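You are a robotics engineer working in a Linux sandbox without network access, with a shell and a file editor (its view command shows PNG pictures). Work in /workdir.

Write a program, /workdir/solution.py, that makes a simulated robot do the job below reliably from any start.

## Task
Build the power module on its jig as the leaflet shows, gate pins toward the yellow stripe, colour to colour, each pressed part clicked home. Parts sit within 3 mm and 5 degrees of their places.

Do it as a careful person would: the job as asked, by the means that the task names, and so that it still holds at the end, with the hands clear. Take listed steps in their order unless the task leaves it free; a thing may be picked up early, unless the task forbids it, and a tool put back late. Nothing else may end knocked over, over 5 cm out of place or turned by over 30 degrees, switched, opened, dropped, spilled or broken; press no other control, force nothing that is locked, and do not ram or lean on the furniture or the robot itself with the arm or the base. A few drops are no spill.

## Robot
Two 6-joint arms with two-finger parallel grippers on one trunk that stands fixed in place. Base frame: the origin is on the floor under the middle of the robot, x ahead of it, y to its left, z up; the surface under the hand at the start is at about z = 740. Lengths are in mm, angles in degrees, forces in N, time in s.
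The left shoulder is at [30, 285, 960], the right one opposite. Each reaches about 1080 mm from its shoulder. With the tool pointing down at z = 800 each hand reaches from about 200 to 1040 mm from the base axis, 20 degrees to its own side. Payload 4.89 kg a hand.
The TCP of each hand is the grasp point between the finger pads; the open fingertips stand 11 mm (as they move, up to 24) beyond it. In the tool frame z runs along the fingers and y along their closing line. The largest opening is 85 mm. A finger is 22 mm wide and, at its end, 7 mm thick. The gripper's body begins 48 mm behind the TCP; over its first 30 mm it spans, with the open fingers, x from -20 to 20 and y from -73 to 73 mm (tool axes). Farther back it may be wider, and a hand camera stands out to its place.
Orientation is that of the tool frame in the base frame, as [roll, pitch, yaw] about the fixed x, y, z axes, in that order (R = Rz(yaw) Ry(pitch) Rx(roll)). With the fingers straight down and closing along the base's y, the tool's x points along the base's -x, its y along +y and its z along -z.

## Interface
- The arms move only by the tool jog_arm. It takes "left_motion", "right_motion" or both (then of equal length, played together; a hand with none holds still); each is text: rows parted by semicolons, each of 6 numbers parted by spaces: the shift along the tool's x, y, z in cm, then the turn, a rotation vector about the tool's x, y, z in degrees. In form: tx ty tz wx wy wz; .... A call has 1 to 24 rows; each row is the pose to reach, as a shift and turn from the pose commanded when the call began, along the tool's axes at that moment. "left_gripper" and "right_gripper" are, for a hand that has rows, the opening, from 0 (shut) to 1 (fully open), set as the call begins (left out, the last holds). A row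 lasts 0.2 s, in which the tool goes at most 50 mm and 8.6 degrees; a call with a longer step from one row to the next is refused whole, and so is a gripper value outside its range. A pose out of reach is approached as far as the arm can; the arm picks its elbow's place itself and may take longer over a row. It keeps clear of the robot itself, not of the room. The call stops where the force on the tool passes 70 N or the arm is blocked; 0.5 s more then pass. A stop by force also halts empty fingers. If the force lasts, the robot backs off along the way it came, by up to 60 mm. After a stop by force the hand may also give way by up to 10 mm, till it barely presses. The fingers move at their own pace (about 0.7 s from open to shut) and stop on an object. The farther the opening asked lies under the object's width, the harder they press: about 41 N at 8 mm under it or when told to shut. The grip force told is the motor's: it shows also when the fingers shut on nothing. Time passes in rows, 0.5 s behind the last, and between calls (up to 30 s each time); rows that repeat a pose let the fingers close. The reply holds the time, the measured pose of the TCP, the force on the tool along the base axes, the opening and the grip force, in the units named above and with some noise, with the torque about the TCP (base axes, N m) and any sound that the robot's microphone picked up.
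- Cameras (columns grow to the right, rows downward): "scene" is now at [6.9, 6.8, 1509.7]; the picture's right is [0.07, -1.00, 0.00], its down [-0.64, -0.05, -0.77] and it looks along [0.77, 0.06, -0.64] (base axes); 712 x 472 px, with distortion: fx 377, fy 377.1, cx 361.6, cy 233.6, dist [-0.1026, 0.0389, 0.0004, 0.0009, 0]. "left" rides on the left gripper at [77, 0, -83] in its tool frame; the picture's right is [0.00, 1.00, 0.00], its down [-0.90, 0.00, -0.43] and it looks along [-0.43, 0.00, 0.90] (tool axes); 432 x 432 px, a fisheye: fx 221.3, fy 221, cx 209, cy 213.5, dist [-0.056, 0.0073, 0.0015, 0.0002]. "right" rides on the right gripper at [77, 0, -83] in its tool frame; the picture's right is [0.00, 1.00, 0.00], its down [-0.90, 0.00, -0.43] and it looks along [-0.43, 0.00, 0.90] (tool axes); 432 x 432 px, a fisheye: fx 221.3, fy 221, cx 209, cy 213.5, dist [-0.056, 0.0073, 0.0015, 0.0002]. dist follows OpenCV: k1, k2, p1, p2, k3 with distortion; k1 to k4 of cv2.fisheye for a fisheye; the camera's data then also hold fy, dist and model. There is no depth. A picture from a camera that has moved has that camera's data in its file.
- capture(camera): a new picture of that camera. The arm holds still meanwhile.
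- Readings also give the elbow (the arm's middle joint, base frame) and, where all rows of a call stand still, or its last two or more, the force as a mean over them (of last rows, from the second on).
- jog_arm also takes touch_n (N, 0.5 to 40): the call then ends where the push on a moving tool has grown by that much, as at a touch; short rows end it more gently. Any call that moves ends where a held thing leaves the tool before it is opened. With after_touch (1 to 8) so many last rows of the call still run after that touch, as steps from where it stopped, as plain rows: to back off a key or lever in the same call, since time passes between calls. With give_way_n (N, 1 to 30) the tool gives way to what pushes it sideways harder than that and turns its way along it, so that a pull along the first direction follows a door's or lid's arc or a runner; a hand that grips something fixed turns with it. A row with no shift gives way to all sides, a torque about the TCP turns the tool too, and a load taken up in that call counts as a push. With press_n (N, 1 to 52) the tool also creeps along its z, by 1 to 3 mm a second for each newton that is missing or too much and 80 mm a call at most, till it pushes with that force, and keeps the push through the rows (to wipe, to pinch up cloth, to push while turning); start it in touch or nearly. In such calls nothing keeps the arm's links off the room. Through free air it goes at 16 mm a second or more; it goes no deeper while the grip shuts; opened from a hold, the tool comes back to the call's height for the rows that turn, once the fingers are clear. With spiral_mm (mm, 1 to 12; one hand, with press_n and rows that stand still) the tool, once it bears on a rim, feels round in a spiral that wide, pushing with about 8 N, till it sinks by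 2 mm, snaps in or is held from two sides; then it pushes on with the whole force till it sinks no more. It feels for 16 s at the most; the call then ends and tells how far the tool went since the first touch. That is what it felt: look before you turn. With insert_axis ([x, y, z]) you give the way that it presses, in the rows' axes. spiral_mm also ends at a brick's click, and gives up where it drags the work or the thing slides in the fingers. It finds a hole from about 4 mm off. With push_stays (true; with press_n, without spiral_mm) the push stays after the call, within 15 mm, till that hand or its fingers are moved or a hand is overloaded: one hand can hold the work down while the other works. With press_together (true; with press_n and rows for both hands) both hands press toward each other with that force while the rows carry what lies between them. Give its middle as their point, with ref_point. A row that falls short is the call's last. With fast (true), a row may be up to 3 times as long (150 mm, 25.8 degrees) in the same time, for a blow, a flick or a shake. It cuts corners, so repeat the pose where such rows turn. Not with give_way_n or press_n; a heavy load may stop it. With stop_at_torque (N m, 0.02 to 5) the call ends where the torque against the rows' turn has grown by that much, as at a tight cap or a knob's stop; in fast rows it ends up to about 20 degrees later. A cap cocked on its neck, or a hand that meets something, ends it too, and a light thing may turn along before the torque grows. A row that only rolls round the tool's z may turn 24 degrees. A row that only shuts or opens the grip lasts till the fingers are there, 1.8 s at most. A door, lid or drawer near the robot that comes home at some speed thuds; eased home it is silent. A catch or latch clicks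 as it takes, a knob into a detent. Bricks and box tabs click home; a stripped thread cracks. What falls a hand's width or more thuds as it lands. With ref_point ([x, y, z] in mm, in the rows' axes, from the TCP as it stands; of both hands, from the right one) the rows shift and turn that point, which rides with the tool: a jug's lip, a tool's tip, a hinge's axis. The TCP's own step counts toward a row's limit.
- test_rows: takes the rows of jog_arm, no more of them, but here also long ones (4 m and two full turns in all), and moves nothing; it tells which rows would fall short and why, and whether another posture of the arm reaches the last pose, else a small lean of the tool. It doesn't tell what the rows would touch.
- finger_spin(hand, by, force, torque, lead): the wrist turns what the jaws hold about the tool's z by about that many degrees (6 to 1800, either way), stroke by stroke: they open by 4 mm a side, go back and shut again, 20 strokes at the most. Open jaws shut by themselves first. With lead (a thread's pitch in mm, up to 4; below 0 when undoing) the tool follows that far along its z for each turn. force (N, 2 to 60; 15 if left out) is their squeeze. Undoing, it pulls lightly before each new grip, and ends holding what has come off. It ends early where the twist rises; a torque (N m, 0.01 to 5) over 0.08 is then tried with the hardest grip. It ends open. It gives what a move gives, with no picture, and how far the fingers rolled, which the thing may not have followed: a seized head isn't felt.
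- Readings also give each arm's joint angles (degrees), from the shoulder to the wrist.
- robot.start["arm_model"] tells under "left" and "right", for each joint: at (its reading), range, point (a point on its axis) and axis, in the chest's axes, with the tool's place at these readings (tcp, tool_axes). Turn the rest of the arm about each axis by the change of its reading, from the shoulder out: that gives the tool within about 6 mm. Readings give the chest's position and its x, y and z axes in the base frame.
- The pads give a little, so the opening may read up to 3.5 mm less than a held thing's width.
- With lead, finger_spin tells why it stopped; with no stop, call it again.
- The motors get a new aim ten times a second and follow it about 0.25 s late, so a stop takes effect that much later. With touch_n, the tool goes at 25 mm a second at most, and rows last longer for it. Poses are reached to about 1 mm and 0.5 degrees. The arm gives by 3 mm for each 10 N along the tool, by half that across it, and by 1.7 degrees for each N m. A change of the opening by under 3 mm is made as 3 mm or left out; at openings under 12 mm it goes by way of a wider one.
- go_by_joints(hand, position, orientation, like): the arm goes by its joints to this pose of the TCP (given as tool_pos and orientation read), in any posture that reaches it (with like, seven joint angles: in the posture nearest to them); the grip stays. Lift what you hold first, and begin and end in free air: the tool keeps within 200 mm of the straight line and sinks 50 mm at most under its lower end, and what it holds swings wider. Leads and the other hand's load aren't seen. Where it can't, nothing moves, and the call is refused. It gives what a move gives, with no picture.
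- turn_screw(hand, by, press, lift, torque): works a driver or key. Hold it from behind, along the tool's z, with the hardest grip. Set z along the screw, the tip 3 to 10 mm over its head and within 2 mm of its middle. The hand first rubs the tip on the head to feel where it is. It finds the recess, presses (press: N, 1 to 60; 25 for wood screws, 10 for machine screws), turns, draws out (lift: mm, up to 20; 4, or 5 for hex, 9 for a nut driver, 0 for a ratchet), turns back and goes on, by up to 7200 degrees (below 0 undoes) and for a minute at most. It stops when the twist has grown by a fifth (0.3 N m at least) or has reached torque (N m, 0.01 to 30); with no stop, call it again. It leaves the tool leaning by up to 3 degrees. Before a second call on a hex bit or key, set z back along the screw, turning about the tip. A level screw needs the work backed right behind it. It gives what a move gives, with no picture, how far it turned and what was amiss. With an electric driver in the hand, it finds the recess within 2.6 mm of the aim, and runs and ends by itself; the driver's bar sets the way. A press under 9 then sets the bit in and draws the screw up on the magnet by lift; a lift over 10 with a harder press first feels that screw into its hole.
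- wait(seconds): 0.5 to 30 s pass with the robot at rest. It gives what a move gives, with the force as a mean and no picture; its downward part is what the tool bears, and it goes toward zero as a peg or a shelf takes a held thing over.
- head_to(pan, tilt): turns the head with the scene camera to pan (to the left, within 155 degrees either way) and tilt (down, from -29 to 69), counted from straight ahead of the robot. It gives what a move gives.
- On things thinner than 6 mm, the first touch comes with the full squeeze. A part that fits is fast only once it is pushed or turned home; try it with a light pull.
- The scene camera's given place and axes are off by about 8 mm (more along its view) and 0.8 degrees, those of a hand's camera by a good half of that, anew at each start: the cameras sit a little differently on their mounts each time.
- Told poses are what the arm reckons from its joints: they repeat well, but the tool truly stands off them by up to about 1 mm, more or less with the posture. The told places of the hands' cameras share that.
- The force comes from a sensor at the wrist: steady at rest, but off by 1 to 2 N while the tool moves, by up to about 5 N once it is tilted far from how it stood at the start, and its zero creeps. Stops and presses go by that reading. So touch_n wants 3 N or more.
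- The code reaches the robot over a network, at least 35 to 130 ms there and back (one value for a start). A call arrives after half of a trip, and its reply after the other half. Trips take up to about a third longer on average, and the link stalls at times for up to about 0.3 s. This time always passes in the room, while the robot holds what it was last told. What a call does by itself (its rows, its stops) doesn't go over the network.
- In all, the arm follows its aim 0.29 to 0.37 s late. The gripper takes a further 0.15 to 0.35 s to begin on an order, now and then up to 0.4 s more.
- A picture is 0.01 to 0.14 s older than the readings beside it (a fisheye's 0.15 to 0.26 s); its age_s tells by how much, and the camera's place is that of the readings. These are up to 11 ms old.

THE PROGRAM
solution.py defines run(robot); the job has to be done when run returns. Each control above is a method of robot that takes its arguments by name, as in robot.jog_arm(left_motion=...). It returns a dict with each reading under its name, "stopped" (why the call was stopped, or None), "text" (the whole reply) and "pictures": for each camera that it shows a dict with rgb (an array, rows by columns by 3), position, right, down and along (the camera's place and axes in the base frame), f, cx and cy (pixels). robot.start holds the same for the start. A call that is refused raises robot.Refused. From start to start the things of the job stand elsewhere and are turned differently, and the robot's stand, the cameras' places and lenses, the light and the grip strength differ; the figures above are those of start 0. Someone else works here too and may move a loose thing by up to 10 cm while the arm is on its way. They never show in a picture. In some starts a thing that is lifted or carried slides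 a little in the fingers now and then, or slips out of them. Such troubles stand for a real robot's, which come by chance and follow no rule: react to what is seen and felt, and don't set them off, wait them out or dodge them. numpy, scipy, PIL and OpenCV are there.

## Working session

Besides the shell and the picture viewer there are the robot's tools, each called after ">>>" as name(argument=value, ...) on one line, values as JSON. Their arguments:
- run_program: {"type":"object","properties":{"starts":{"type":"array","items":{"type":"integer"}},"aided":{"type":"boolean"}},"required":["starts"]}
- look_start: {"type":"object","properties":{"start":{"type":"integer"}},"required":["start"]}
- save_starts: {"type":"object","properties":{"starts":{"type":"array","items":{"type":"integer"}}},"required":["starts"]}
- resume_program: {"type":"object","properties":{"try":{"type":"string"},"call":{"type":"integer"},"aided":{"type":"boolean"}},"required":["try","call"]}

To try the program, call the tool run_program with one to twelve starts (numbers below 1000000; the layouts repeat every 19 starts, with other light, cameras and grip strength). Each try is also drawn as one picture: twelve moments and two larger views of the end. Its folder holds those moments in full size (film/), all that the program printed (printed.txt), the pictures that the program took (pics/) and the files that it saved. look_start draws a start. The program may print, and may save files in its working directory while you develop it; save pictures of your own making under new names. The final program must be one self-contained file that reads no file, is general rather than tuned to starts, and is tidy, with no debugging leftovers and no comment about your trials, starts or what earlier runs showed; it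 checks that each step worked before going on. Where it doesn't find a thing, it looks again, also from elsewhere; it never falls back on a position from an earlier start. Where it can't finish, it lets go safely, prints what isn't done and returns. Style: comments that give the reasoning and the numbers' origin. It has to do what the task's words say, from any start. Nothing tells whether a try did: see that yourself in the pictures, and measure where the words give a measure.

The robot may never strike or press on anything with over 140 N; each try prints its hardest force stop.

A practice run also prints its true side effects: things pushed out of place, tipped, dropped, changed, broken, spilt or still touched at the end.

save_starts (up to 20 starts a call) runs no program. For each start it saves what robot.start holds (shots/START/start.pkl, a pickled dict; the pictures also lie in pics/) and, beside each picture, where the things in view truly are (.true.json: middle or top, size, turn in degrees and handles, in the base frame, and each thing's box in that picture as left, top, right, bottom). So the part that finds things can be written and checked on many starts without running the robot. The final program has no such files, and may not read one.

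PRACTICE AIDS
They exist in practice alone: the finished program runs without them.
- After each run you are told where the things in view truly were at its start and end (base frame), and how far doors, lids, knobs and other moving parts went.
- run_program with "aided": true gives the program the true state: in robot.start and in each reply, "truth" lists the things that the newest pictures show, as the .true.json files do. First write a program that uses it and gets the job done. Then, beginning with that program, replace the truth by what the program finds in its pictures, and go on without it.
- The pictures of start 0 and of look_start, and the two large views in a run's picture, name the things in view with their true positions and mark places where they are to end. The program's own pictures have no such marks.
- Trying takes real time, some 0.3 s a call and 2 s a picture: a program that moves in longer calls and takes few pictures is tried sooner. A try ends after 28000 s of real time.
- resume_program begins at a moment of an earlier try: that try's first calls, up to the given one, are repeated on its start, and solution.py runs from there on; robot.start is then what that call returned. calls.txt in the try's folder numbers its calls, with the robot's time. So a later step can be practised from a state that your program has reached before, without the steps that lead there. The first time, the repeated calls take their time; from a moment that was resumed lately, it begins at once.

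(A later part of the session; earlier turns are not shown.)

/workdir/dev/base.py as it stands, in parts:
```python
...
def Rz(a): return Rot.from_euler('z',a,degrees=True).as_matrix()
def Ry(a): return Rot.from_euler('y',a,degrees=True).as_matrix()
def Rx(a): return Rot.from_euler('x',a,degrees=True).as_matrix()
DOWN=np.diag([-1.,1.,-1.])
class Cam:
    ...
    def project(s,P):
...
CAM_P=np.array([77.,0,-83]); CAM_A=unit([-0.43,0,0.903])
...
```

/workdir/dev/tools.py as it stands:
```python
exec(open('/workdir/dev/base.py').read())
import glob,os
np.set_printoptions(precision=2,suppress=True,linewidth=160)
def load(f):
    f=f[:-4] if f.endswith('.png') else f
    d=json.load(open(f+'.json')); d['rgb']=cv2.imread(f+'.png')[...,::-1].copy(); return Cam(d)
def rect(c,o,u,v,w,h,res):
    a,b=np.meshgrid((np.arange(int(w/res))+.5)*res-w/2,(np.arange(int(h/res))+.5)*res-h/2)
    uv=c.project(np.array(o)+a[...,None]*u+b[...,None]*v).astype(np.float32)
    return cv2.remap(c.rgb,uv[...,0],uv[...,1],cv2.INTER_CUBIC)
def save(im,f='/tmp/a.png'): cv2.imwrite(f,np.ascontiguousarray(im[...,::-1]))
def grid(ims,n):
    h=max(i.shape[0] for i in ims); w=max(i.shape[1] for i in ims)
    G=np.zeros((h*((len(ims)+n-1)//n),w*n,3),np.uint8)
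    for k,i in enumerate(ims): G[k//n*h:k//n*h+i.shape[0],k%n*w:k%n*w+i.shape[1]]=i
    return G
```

View /tmp/a.png

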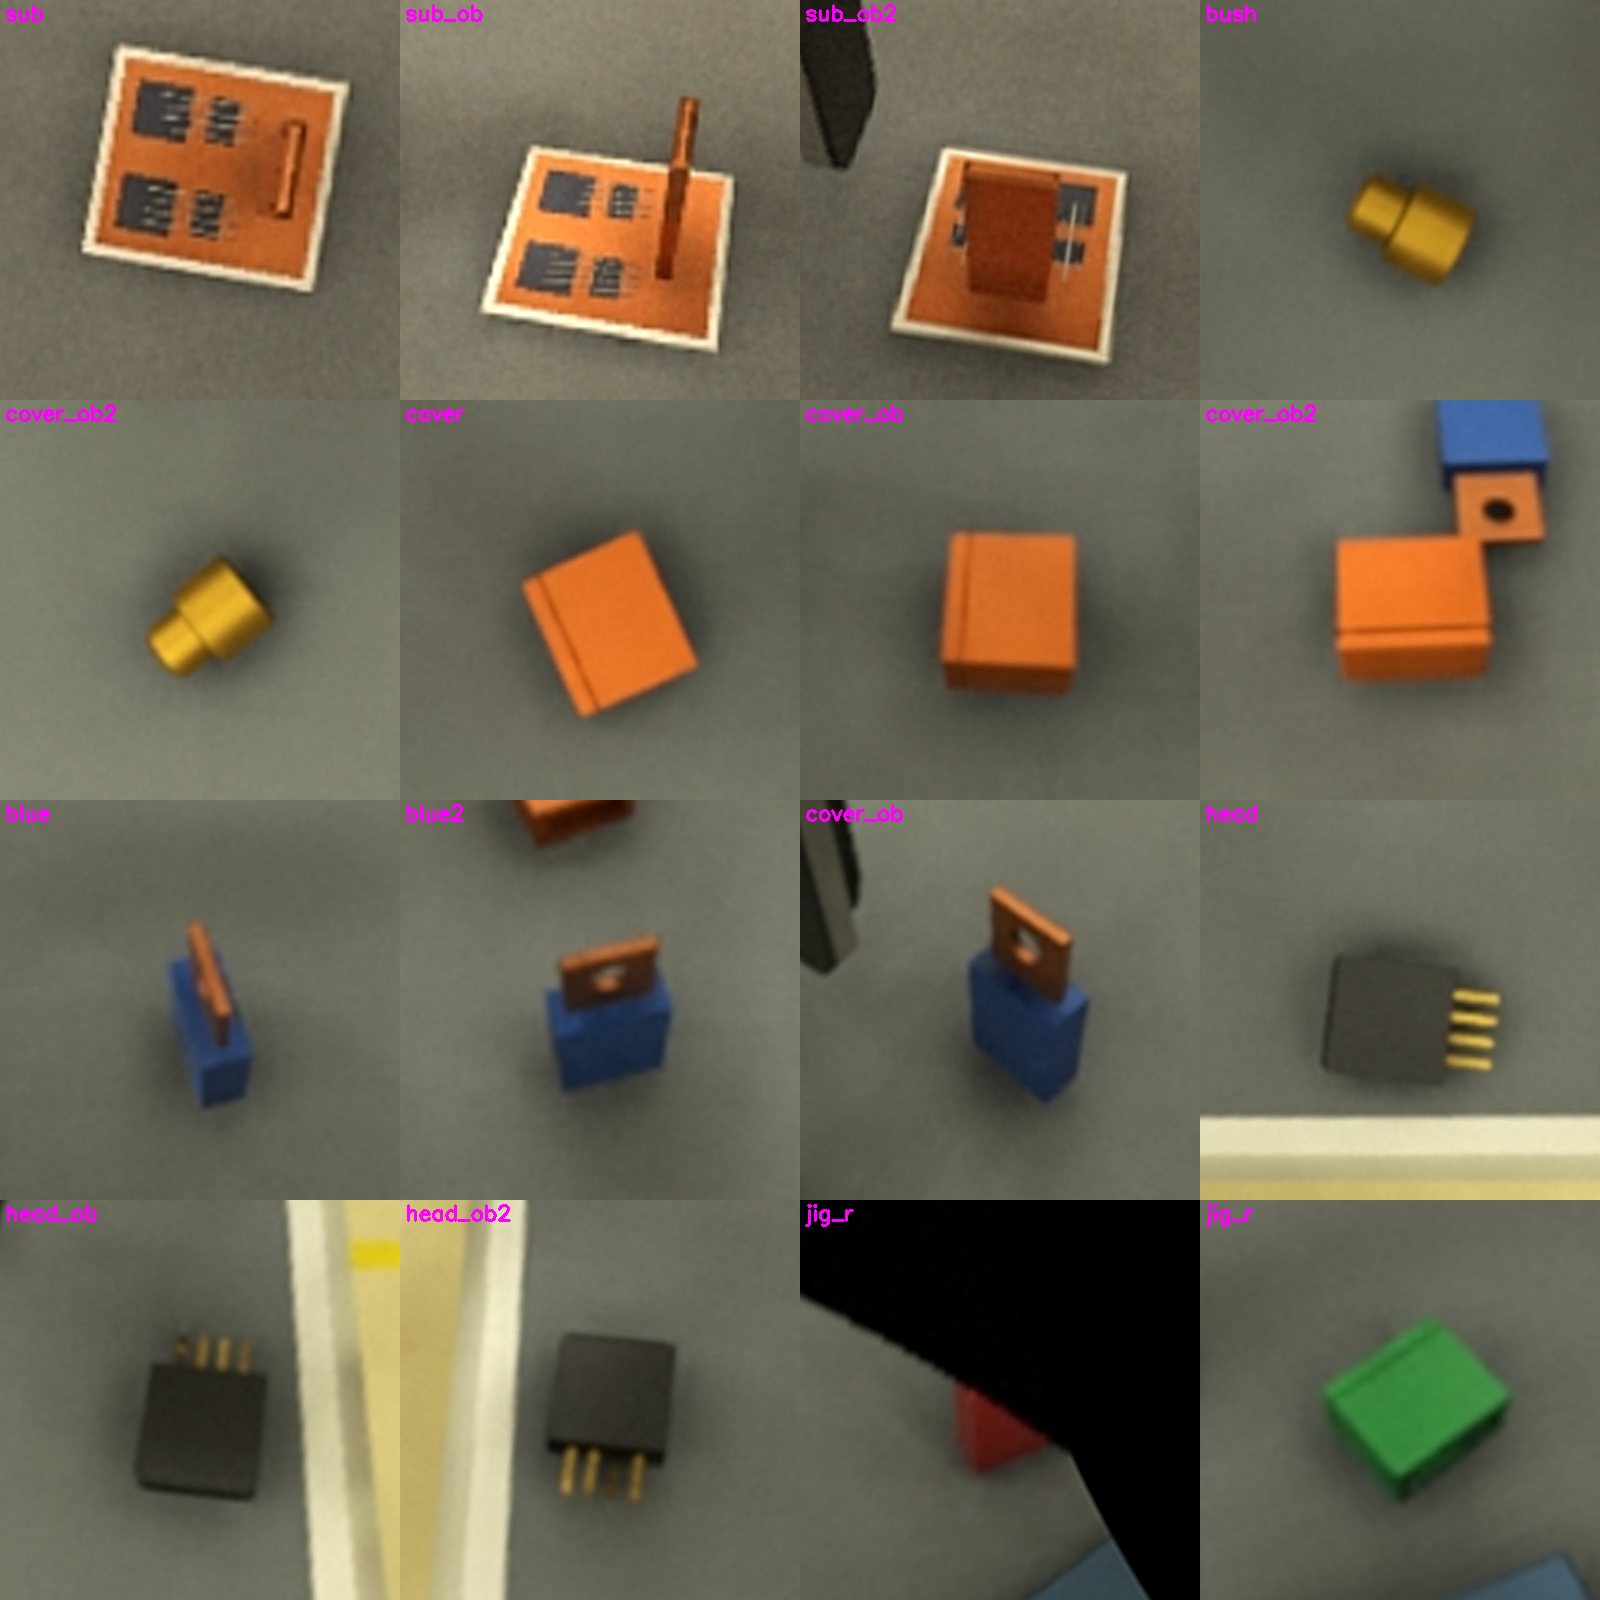

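View /tmp/b.png

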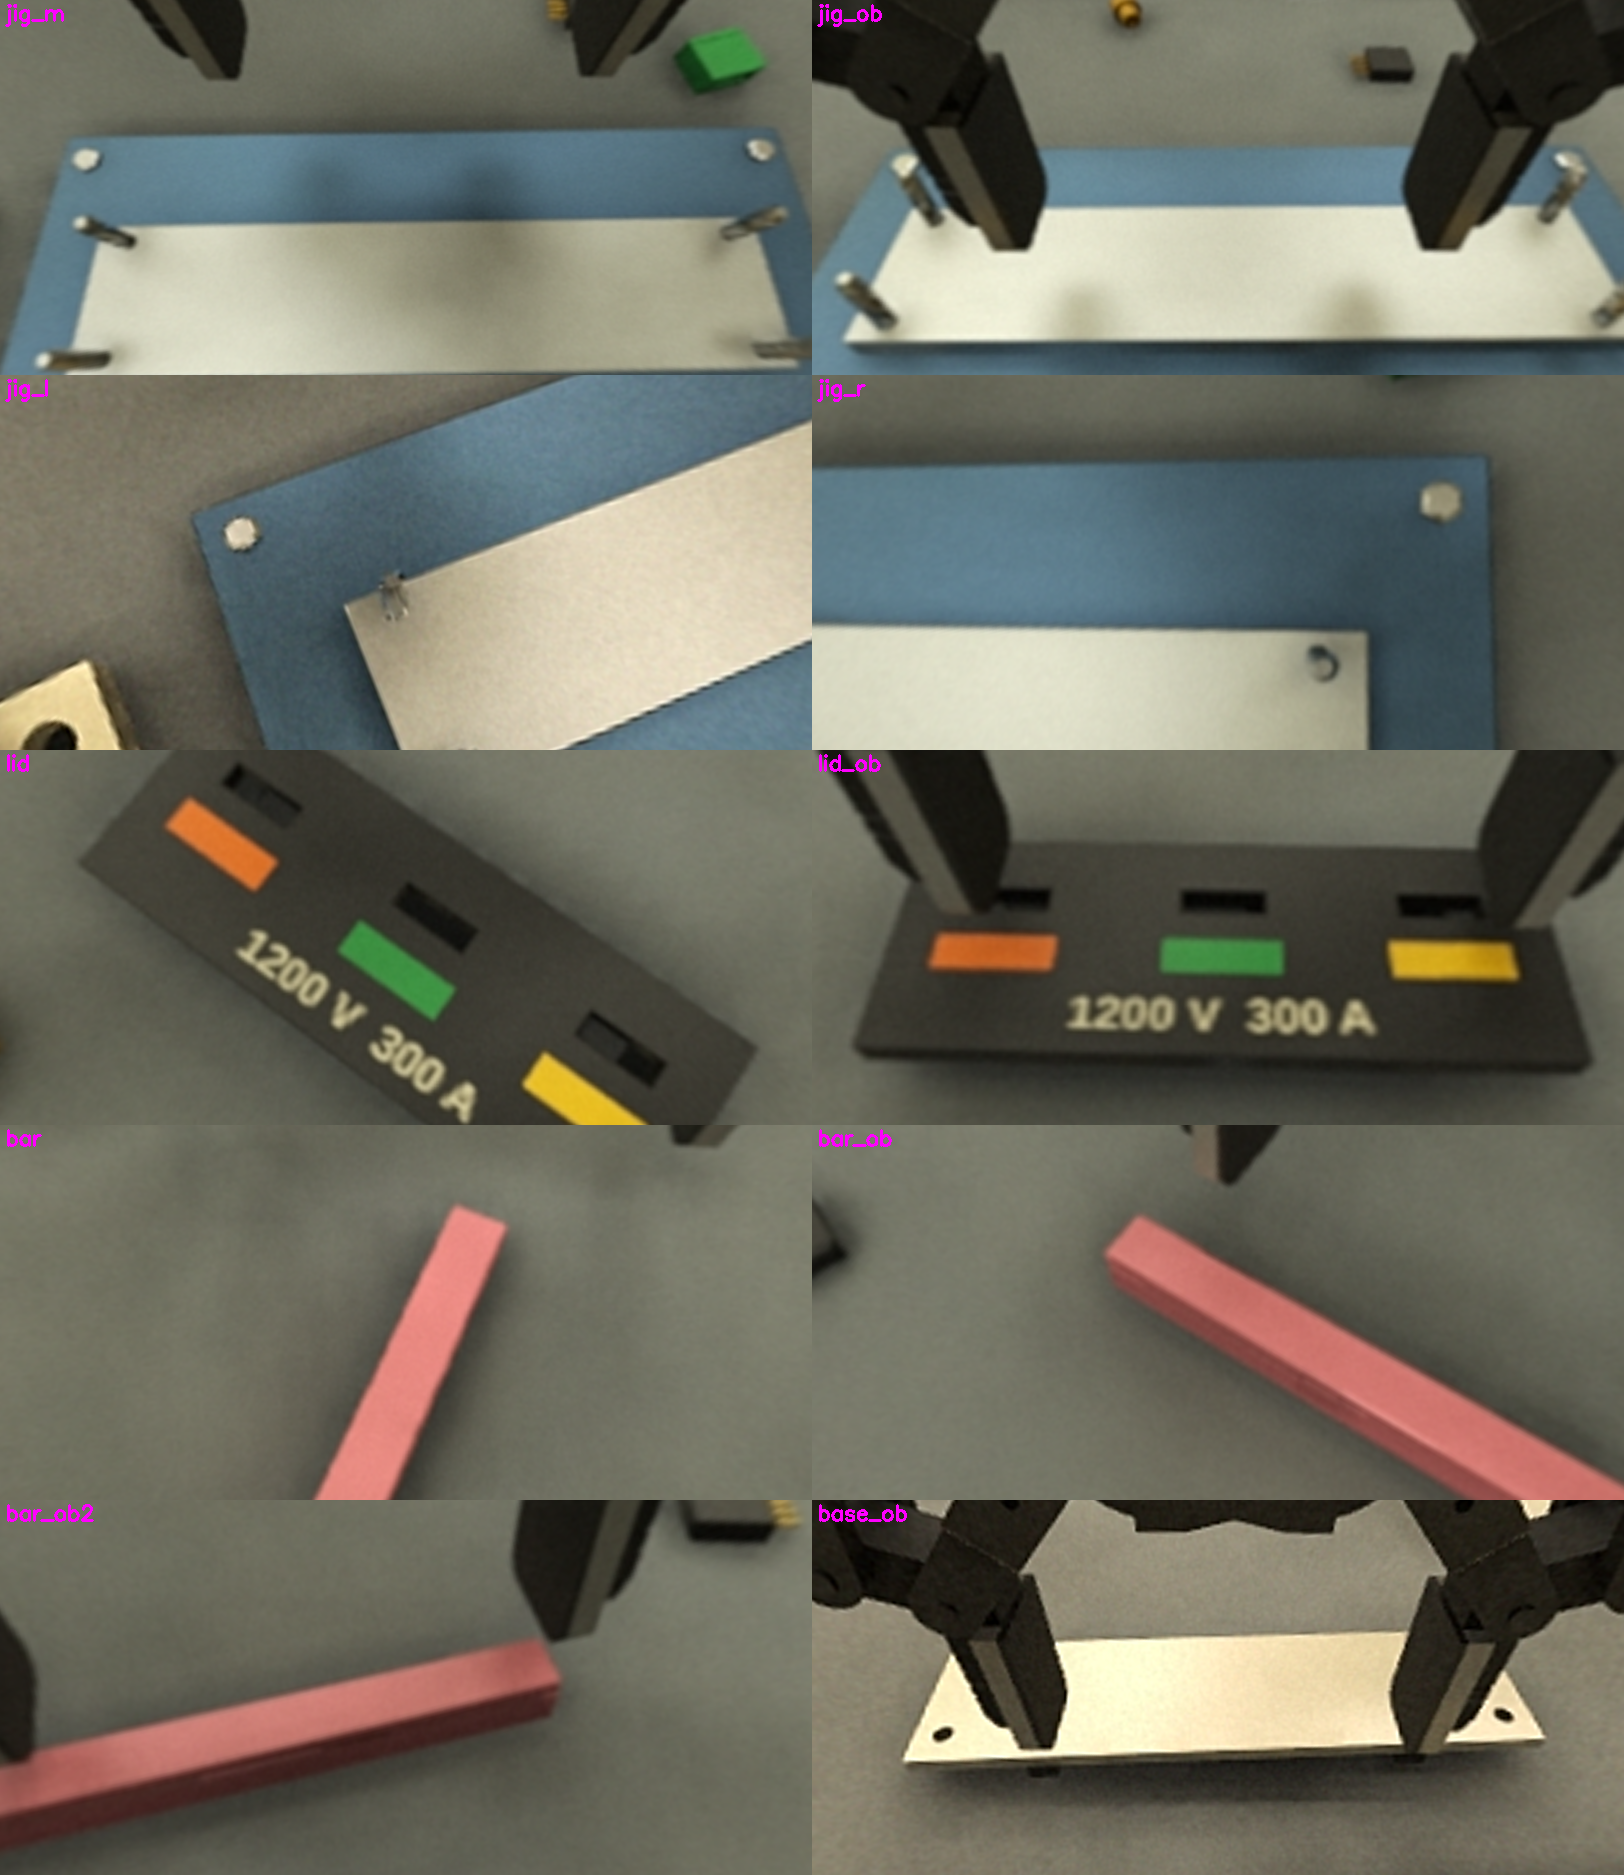

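```bash
cd /workdir; cat > dev/arm0.py <<'EOF'
UP=np.array([0,0,1.])
def ik(s,p,R):
    """vectorised; p (...,3), R (...,3,3) -> q (...,6), reach slack, points"""
    Z=R[...,2]; W=p-242*Z; B=np.array([60,420.*s,960]); d=W-B
    phi=np.arctan2(d[...,1],d[...,0])+s*np.arcsin(134/np.maximum(np.hypot(d[...,0],d[...,1]),135))
    e=np.stack([np.cos(phi),np.sin(phi),0*phi],-1); l=np.cross(UP,e)
    dot=lambda a,b:(a*b).sum(-1)
    q5=np.arccos(np.clip(-s*dot(Z,l),-1,1)); th=np.arctan2(-dot(Z,e),-Z[...,2])
    d5=np.cos(th)[...,None]*e-np.sin(th)[...,None]*UP
    W4=W-100*d5; r,h=dot(W4-B,e),W4[...,2]-960; D=np.hypot(r,h)
    q3=np.arccos(np.clip((D*D-425**2-392**2)/(2*425*392),-1,1))
    q2=np.arctan2(r,h)-np.arctan2(392*np.sin(q3),425+392*np.cos(q3))
    q6=-s*np.arctan2(dot(np.cross(-d5,R[...,0]),Z),dot(-d5,R[...,0]))
    return np.degrees(np.stack([-s*phi,q2,q3,q2+q3-th,q5,q6],-1)),817-D
def wrist_rot(s,q):
    return Rz(-s*q[0])@Ry(q[1]+q[2]-q[3])@Rx(s*q[4])@np.array([[-1,0,0],[0,0,-s],[0,-s,0.]])@Rz(-s*q[5])
class Arm:
    def __init__(s,robot,side):
        s.robot,s.side=robot,side; s.s=1 if side=='left' else -1; s.read(robot.start)
    def read(s,r):
        s.last=r; s.p=np.array(r[s.side+'_tool_pos'],float); s.R=Rot.from_euler('xyz',r[s.side+'_orientation'],degrees=True).as_matrix()
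        s.F=np.array(r[s.side+'_force']); s.opening=r[s.side+'_opening']
    def row(s,p,R):
        return ' '.join('%.3f'%v for v in np.r_[s.R.T@(p-s.p)/10,Rot.from_matrix(s.R.T@R).as_rotvec(degrees=True)])
    def play(s,poses,grip=None,**kw):
        while poses:
            part,poses=poses[:24],poses[24:]
            a={s.side+'_motion':'; '.join(s.row(*q) for q in part)}
            if grip is not None: a[s.side+'_gripper']=min(1,grip/85)
            r=s.robot.jog_arm(**a,**kw); s.read(r)
            if r['stopped'] or 'out of reach' in r['text']:
                print('STOPPED',r['stopped'],[l for l in r['text'].split('\n') if 'reach' in l]); break
        return r
    def line(s,p0,R0,p,R,step=45):
        q0,q1=ik(s.s,p0,R0)[0],ik(s.s,p,R)[0]
        n=max(1,int(math.ceil(np.linalg.norm(p-p0)/step)))
        while True:
            Rs=[R0]+[wrist_rot(s.s,q0+(q1-q0)*i/n) for i in range(1,n)]+[R]
            if max(Rot.from_matrix(a.T@b).magnitude() for a,b in zip(Rs,Rs[1:]))<math.radians(7.8): break
            n+=1
        return [(p0+(p-p0)*i/n,Rs[i]) for i in range(1,n+1)]
    def go(s,p,R=None,grip=None,step=45,hold=0,**kw):
        p=np.array(p,float); R=s.R if R is None else R
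        return s.play(s.line(s.p,s.R,p,R,step)+[(p,R)]*hold,grip,**kw)
    def settle(s,p,R,tol=0.25):
        for i in range(4):
            if np.linalg.norm(s.p-p)<tol and Rot.from_matrix(s.R.T@R).magnitude()<math.radians(.15): break
            s.go(p,R,hold=1)
    def shot(s):
        r=s.robot.capture(camera=s.side); return r
EOF
cat > /tmp/t.py <<'EOF'
exec(open('dev/tools.py').read()); exec(open('dev/arm0.py').read())
for st in (0,1):
  d=pickle.load(open(f'shots/{st}/start.pkl','rb'))
  for side,s in (('left',1),('right',-1)):
    R=Rot.from_euler('xyz',d[side+'_orientation'],degrees=True).as_matrix(); q,sl=ik(s,np.array(d[side+'_tool_pos']),R); print(q,d[side+'_joint angles'],np.abs(wrist_rot(s,q)-R).max())
R=Rot.from_euler('xyz',[126.5,-65.2,70.9],degrees=True).as_matrix(); q,sl=ik(-1,np.array([1006.7,-234.2,842.7]),R); print(q,np.abs(wrist_rot(-1,q)-R).max())
R=Rz(40)@DOWN;q,sl=ik(1,np.array([800,234.2,842.7]),R); print(q,np.abs(wrist_rot(1,q)-R).max())
for s in range(19):
    d=pickle.load(open(f'shots/{s}/start.pkl','rb')); c=Cam(d['pictures']['scene'])
    im=rect(c,[850,50,750],np.array([0,-1.,0]),np.array([-1.,0,0]),600,300,1).astype(float)
    m=((im[...,2]>1.25*im[...,0])&(im[...,2]>50)).astype(np.uint8); m=cv2.morphologyEx(m,cv2.MORPH_OPEN,np.ones((5,5)))
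    n,lab,stt,_=cv2.connectedComponentsWithStats(cv2.morphologyEx(m,cv2.MORPH_CLOSE,np.ones((9,9)))); k=1+stt[1:,4].argmax()
    (u,v),wh,a=cv2.minAreaRect(np.argwhere(lab==k)[:,::-1].astype(np.float32))
    print(s,round(850-(v-150)),round(50-(u-300)),np.round(wh),round(a,1),[ (round(d['pictures'][k]['f'],1),d['pictures'][k]['cx'],d['pictures'][k]['rgb'].shape[:2]) for k in ('scene','left','right')],d['chest position'],d['pictures']['left']['dist'])
EOF
python3 /tmp/t.py
```

```text
[ 12.7    5.69 102.83 108.52  90.    12.7 ] [12.7, 5.7, 0.0, 102.8, 108.5, 89.9, 12.7] 2.9077831357111615e-16
[-11.3    8.41  87.36  95.78  90.1  -11.3 ] [-11.3, 8.4, 0.0, 87.3, 95.8, 90.1, -11.3] 3.3306690738754696e-16
[ -6.37   4.86 107.93 112.79  90.    -6.37] [-6.4, 4.9, 0.0, 107.9, 112.8, 90.0, -6.4] 2.220446049250313e-16
[ 6.6  10.36 89.07 99.42 90.    6.6 ] [6.6, 10.4, 0.0, 89.0, 99.4, 90.0, 6.6] 2.220446049250313e-16
[ -0.64  74.09  59.46 208.58  75.07 155.68] 1.6653345369377348e-16
[  3.98  45.03  71.59 116.62  90.    43.98] 5.11142388249628e-16
0 847 -45 [114. 244.] 89.7 [(377.0, 361.6, (472, 712)), (221.3, 209.0, (432, 432)), (221.3, 209.0, (432, 432))] [0.1, -0.0, 959.9] [-0.06  0.01  0.    0.  ]
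1 814 9 [ 91. 232.] 90.0 [(358.4, 361.6, (472, 712)), (221.3, 209.0, (432, 432)), (221.3, 209.0, (432, 432))] [-0.1, 0.1, 960.1] [-0.06  0.01  0.    0.  ]
2 824 16 [242. 110.] 0.0 [(336.3, 361.6, (472, 712)), (221.3, 209.0, (432, 432)), (221.3, 209.0, (432, 432))] [-0.0, 0.0, 960.1] [-0.06  0.01  0.    0.  ]
3 818 50 [110. 238.] 90.0 [(374.5, 361.6, (472, 712)), (221.3, 209.0, (432, 432)), (221.3, 209.0, (432, 432))] [-0.1, -0.1, 960.2] [-0.06  0.01  0.    0.  ]
4 788 -43 [233. 105.] 0.5 [(405.2, 361.6, (472, 712)), (221.3, 209.0, (432, 432)), (221.3, 209.0, (432, 432))] [0.0, -0.0, 960.2] [-0.06  0.01  0.    0.  ]
5 816 62 [109. 239.] 90.0 [(336.1, 361.6, (472, 712)), (221.3, 209.0, (432, 432)), (221.3, 209.0, (432, 432))] [-0.0, -0.1, 959.9] [-0.06  0.01  0.    0.  ]
6 811 79 [238. 107.] 1.4 [(323.2, 361.6, (472, 712)), (221.3, 209.0, (432, 432)), (221.3, 209.0, (432, 432))] [-0.1, 0.1, 960.1] [-0.06  0.01  0.    0.  ]
7 810 60 [110. 241.] 89.5 [(395.4, 361.6, (472, 712)), (221.3, 209.0, (432, 432)), (221.3, 209.0, (432, 432))] [-0.0, -0.0, 959.9] [-0.06  0.01  0.    0.  ]
8 849 88 [241. 109.] 0.8 [(291.3, 361.6, (472, 712)), (221.3, 209.0, (432, 432)), (221.3, 209.0, (432, 432))] [0.1, -0.0, 959.9] [-0.06  0.01  0.    0.  ]
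9 802 54 [242. 106.] -0.0 [(391.1, 361.6, (472, 712)), (221.3, 209.0, (432, 432)), (221.3, 209.0, (432, 432))] [-0.0, 0.0, 959.9] [-0.06  0.01  0.    0.  ]
10 868 49 [240. 103.] 0.0 [(300.5, 361.6, (472, 712)), (221.3, 209.0, (432, 432)), (221.3, 209.0, (432, 432))] [0.0, 0.1, 960.0] [-0.06  0.01  0.    0.  ]
11 805 -8 [234. 104.] 0.3 [(396.4, 361.6, (472, 712)), (221.3, 209.0, (432, 432)), (221.3, 209.0, (432, 432))] [0.0, 0.1, 959.9] [-0.06  0.01  0.    0.  ]
12 871 138 [ 94. 234.] 89.2 [(389.9, 361.6, (472, 712)), (221.3, 209.0, (432, 432)), (221.3, 209.0, (432, 432))] [0.2, -0.1, 959.8] [-0.06  0.01  0.    0.  ]
13 819 47 [109. 239.] 89.0 [(398.5, 361.6, (472, 712)), (221.3, 209.0, (432, 432)), (221.3, 209.0, (432, 432))] [0.1, 0.0, 960.1] [-0.06  0.01  0.    0.  ]
14 829 52 [114. 246.] 90.0 [(350.4, 361.6, (472, 712)), (221.3, 209.0, (432, 432)), (221.3, 209.0, (432, 432))] [0.2, 0.0, 960.0] [-0.06  0.01  0.    0.  ]
15 821 -55 [244. 111.] 0.8 [(320.4, 361.6, (472, 712)), (221.3, 209.0, (432, 432)), (221.3, 209.0, (432, 432))] [-0.1, -0.1, 960.0] [-0.06  0.01  0.    0.  ]
16 834 155 [114. 246.] 90.0 [(359.5, 361.6, (472, 712)), (221.3, 209.0, (432, 432)), (221.3, 209.0, (432, 432))] [-0.0, -0.0, 960.1] [-0.06  0.01  0.    0.  ]
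17 843 48 [260. 114.] 0.5 [(306.6, 361.6, (472, 712)), (221.3, 209.0, (432, 432)), (221.3, 209.0, (432, 432))] [-0.1, 0.0, 959.9] [-0.06  0.01  0.    0.  ]
18 896 -83 [52. 84.] 17.9 [(303.4, 361.6, (472, 712)), (221.3, 209.0, (432, 432)), (221.3, 209.0, (432, 432))] [-0.1, -0.0, 960.0] [-0.06  0.01  0.    0.  ]
```

>>> save_starts(starts=[19,20,38,1000])

```text
shots/19: start.pkl, pics/000_scene.true.json, pics/000_right.true.json, pics/000_left.true.json
shots/20: start.pkl, pics/000_scene.true.json, pics/000_right.true.json, pics/000_left.true.json
shots/38: start.pkl, pics/000_scene.true.json, pics/000_right.true.json, pics/000_left.true.json
shots/1000: start.pkl, pics/000_scene.true.json, pics/000_right.true.json, pics/000_left.true.json
```

```bash
cd /workdir; cat > /tmp/t.py <<'EOF'
exec(open('dev/tools.py').read())
for s in (0,19,38,1,20,12,1000):
    d=json.load(open(f'shots/{s}/pics/000_scene.true.json'))['things']
    print(s,[(t['centre'],t['yaw'],t['size']) for t in d[:3]])
for s in list(range(8))+[19,38]:
    d=pickle.load(open(f'shots/{s}/start.pkl','rb'))
    for side in ('left','right'):
        c=Cam(d['pictures'][side]); R=Rot.from_euler('xyz',d[side+'_orientation'],degrees=True).as_matrix()
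        print(s,side,R.T@(c.pos-d[side+'_tool_pos']),np.round(R.T@c.R[:,2],4).tolist(),np.round(R.T@c.R[:,0],4).tolist())
ims=[load(f'shots/{s}/pics/000_{k}').rgb[190:] for s in (2,3,4,5,6,7,8,19) for k in ('left','right')]
save(grid(ims,4))
EOF
python3 /tmp/t.py
cat > dev/ex3.py <<'EOF'
def run(robot):
    L,Rr=Arm(robot,'left'),Arm(robot,'right')
    L.go([600,450,1000],DOWN); Rr.go([600,-450,1000],DOWN)
    c=Cam(robot.capture(camera='scene')['pictures']['scene'])
    a,b=np.meshgrid(np.arange(700,1000),np.arange(-250,350)); uv=c.project(np.stack([a,b,0*a+750],-1)).astype(np.float32)
    im=cv2.remap(c.rgb,uv[...,0],uv[...,1],cv2.INTER_LINEAR).astype(float)
    m=((im[...,2]>1.2*im[...,0])&(im[...,2]>40)).astype(np.uint8); m=cv2.morphologyEx(m,cv2.MORPH_OPEN,np.ones((5,5)))
    n,lab,stt,_=cv2.connectedComponentsWithStats(cv2.morphologyEx(m,cv2.MORPH_CLOSE,np.ones((9,9)))); k=1+stt[1:,4].argmax()
    J=np.array([700+stt[k,0]+stt[k,2]/2,-250+stt[k,1]+stt[k,3]/2,755]); print('jig',J)
    log=[]
    for arm in (L,Rr):
        s=arm.s
        for yaw,tx,ty,off,g in [(0,0,0,[-90,20*s,150],85),(0,0,0,[-90,20*s,210],60),(0,0,-20,[-20,0,140],40),(0,25*s,-10,[-60,70*s,150],20),(0,-25*s,-25,[-40,-30*s,150],3),
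                              (60,0,-10,[-50,-30,150],85),(120*1,0,-15,[0,-20,150],85),(-60,0,-10,[-50,50,150],85),(-120,0,-15,[0,40,150],85),(0,0,-12,[-70,0,125],85)]:
            R=Ry(ty)@Rx(-tx)@Rz(yaw)@DOWN; p=J+off-R@CAM_P; p[2]=max(p[2],805)
            while ik(s,p,R)[1]<8: p+=[-5,2.5*s,0]
            if np.linalg.norm(arm.p-p)>250: arm.go(p+[0,0,60],R)
            t=arm.go(p,R,grip=g,hold=2); r=arm.shot(); log.append((arm.side,r['pictures'][arm.side],t,r.get('truth')))
            print(arm.side,p.round(1),arm.p,r['pictures'][arm.side]['age_s'],t['time'])
        r=arm.shot(); log.append((arm.side,r['pictures'][arm.side],t,r.get('truth')))
        arm.go(arm.p+[-50,0,80]); arm.go([600,450*s,1000],DOWN)
    print(r.keys(), r.get('truth'))
    pickle.dump((J,log),open('cal.pkl','wb'))
EOF
cat dev/base.py dev/arm0.py dev/ex3.py > solution.py
```

```text
0 [([913.0, 289.0, 754.0], -87.0, [194.0, 52.0, 5.0]), ([813.0, 197.0, 749.0], 96.0, [201.0, 59.0, 18.0]), ([683.0, 438.0, 758.0], 170.0, [38.0, 42.0, 37.0])]
19 [([913.0, 290.0, 754.0], -87.0, [194.0, 52.0, 5.0]), ([813.0, 197.0, 749.0], 96.0, [201.0, 59.0, 18.0]), ([683.0, 438.0, 758.0], 170.0, [38.0, 42.0, 37.0])]
38 [([913.0, 289.0, 754.0], -87.0, [194.0, 52.0, 5.0]), ([813.0, 197.0, 749.0], 96.0, [201.0, 59.0, 18.0]), ([683.0, 438.0, 758.0], 170.0, [38.0, 42.0, 37.0])]
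1 [([917.0, 311.0, 754.0], -88.0, [194.0, 52.0, 5.0]), ([750.0, 203.0, 749.0], 17.0, [201.0, 59.0, 18.0]), ([727.0, 382.0, 758.0], -105.0, [38.0, 42.0, 37.0])]
20 [([917.0, 311.0, 754.0], -88.0, [194.0, 52.0, 5.0]), ([750.0, 203.0, 749.0], 17.0, [201.0, 59.0, 18.0]), ([727.0, 382.0, 758.0], -105.0, [38.0, 42.0, 37.0])]
12 [([971.0, 393.0, 754.0], -103.0, [194.0, 52.0, 5.0]), ([842.0, 417.0, 749.0], -90.0, [201.0, 59.0, 18.0]), ([751.0, 403.0, 758.0], 114.0, [38.0, 42.0, 37.0])]
1000 [([971.0, 392.0, 754.0], -103.0, [194.0, 52.0, 5.0]), ([842.0, 416.0, 749.0], -90.0, [201.0, 59.0, 18.0]), ([751.0, 403.0, 758.0], 114.0, [38.0, 42.0, 37.0])]
0 left [ 77.1  -0.7 -82.1] [-0.4291, -0.0015, 0.9032] [-0.0007, 1.0, 0.0013]
0 right [ 77.7    0.46 -82.6 ] [-0.4301, -0.0003, 0.9028] [-0.0004, 1.0, 0.0001]
1 left [ 77.3  -0.8 -82.1] [-0.4308, 0.0004, 0.9025] [-0.0005, 1.0, -0.0006]
1 right [ 77.5   0.4 -81.3] [-0.4309, 0.0006, 0.9024] [-0.0004, 1.0, -0.0008]
2 left [ 77.3  -0.4 -82.1] [-0.4304, -0.0001, 0.9026] [0.0001, 1.0, 0.0001]
2 right [ 77.56   0.76 -82.64] [-0.4303, -0.0005, 0.9027] [-0.0, 1.0, 0.0006]
3 left [ 77.1  -0.6 -82. ] [-0.4305, 0.0004, 0.9026] [-0.0006, 1.0, -0.0007]
3 right [ 77.8    0.66 -82.6 ] [-0.4303, 0.0003, 0.9027] [-0.0002, 1.0, -0.0004]
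4 left [ 77.1  -0.1 -82.2] [-0.4311, 0.0004, 0.9023] [-0.0012, 1.0, -0.0011]
4 right [ 77.9   0.6 -82.8] [-0.4311, 0.0002, 0.9023] [-0.001, 1.0, -0.0007]
5 left [ 77.1  -0.4 -82.1] [-0.43, -0.0015, 0.9028] [-0.0017, 1.0, 0.0009]
5 right [ 77.8   0.5 -82.6] [-0.4305, -0.0012, 0.9026] [-0.0017, 1.0, 0.0006]
6 left [ 77.2  -0.2 -82.2] [-0.4305, 0.001, 0.9026] [0.0022, 1.0, -0.0001]
6 right [ 77.9   0.6 -82.9] [-0.4312, 0.0013, 0.9022] [0.0024, 1.0, -0.0003]
7 left [ 77.2  -0.4 -81.9] [-0.4308, -0.0006, 0.9024] [0.0, 1.0, 0.0007]
7 right [ 77.6   0.7 -82.6] [-0.4307, -0.0, 0.9025] [0.0005, 1.0, 0.0003]
19 left [ 77.2   -0.17 -82.3 ] [-0.4291, 0.0008, 0.9032] [-0.0002, 1.0, -0.0009]
19 right [ 77.8   0.5 -82.7] [-0.4291, 0.0006, 0.9033] [0.0001, 1.0, -0.0006]
38 left [ 77.1  -0.2 -82. ] [-0.4307, -0.0004, 0.9025] [-0.001, 1.0, -0.0]
38 right [ 77.7   0.7 -82.6] [-0.4308, 0.0006, 0.9024] [-0.0006, 1.0, -0.001]
```

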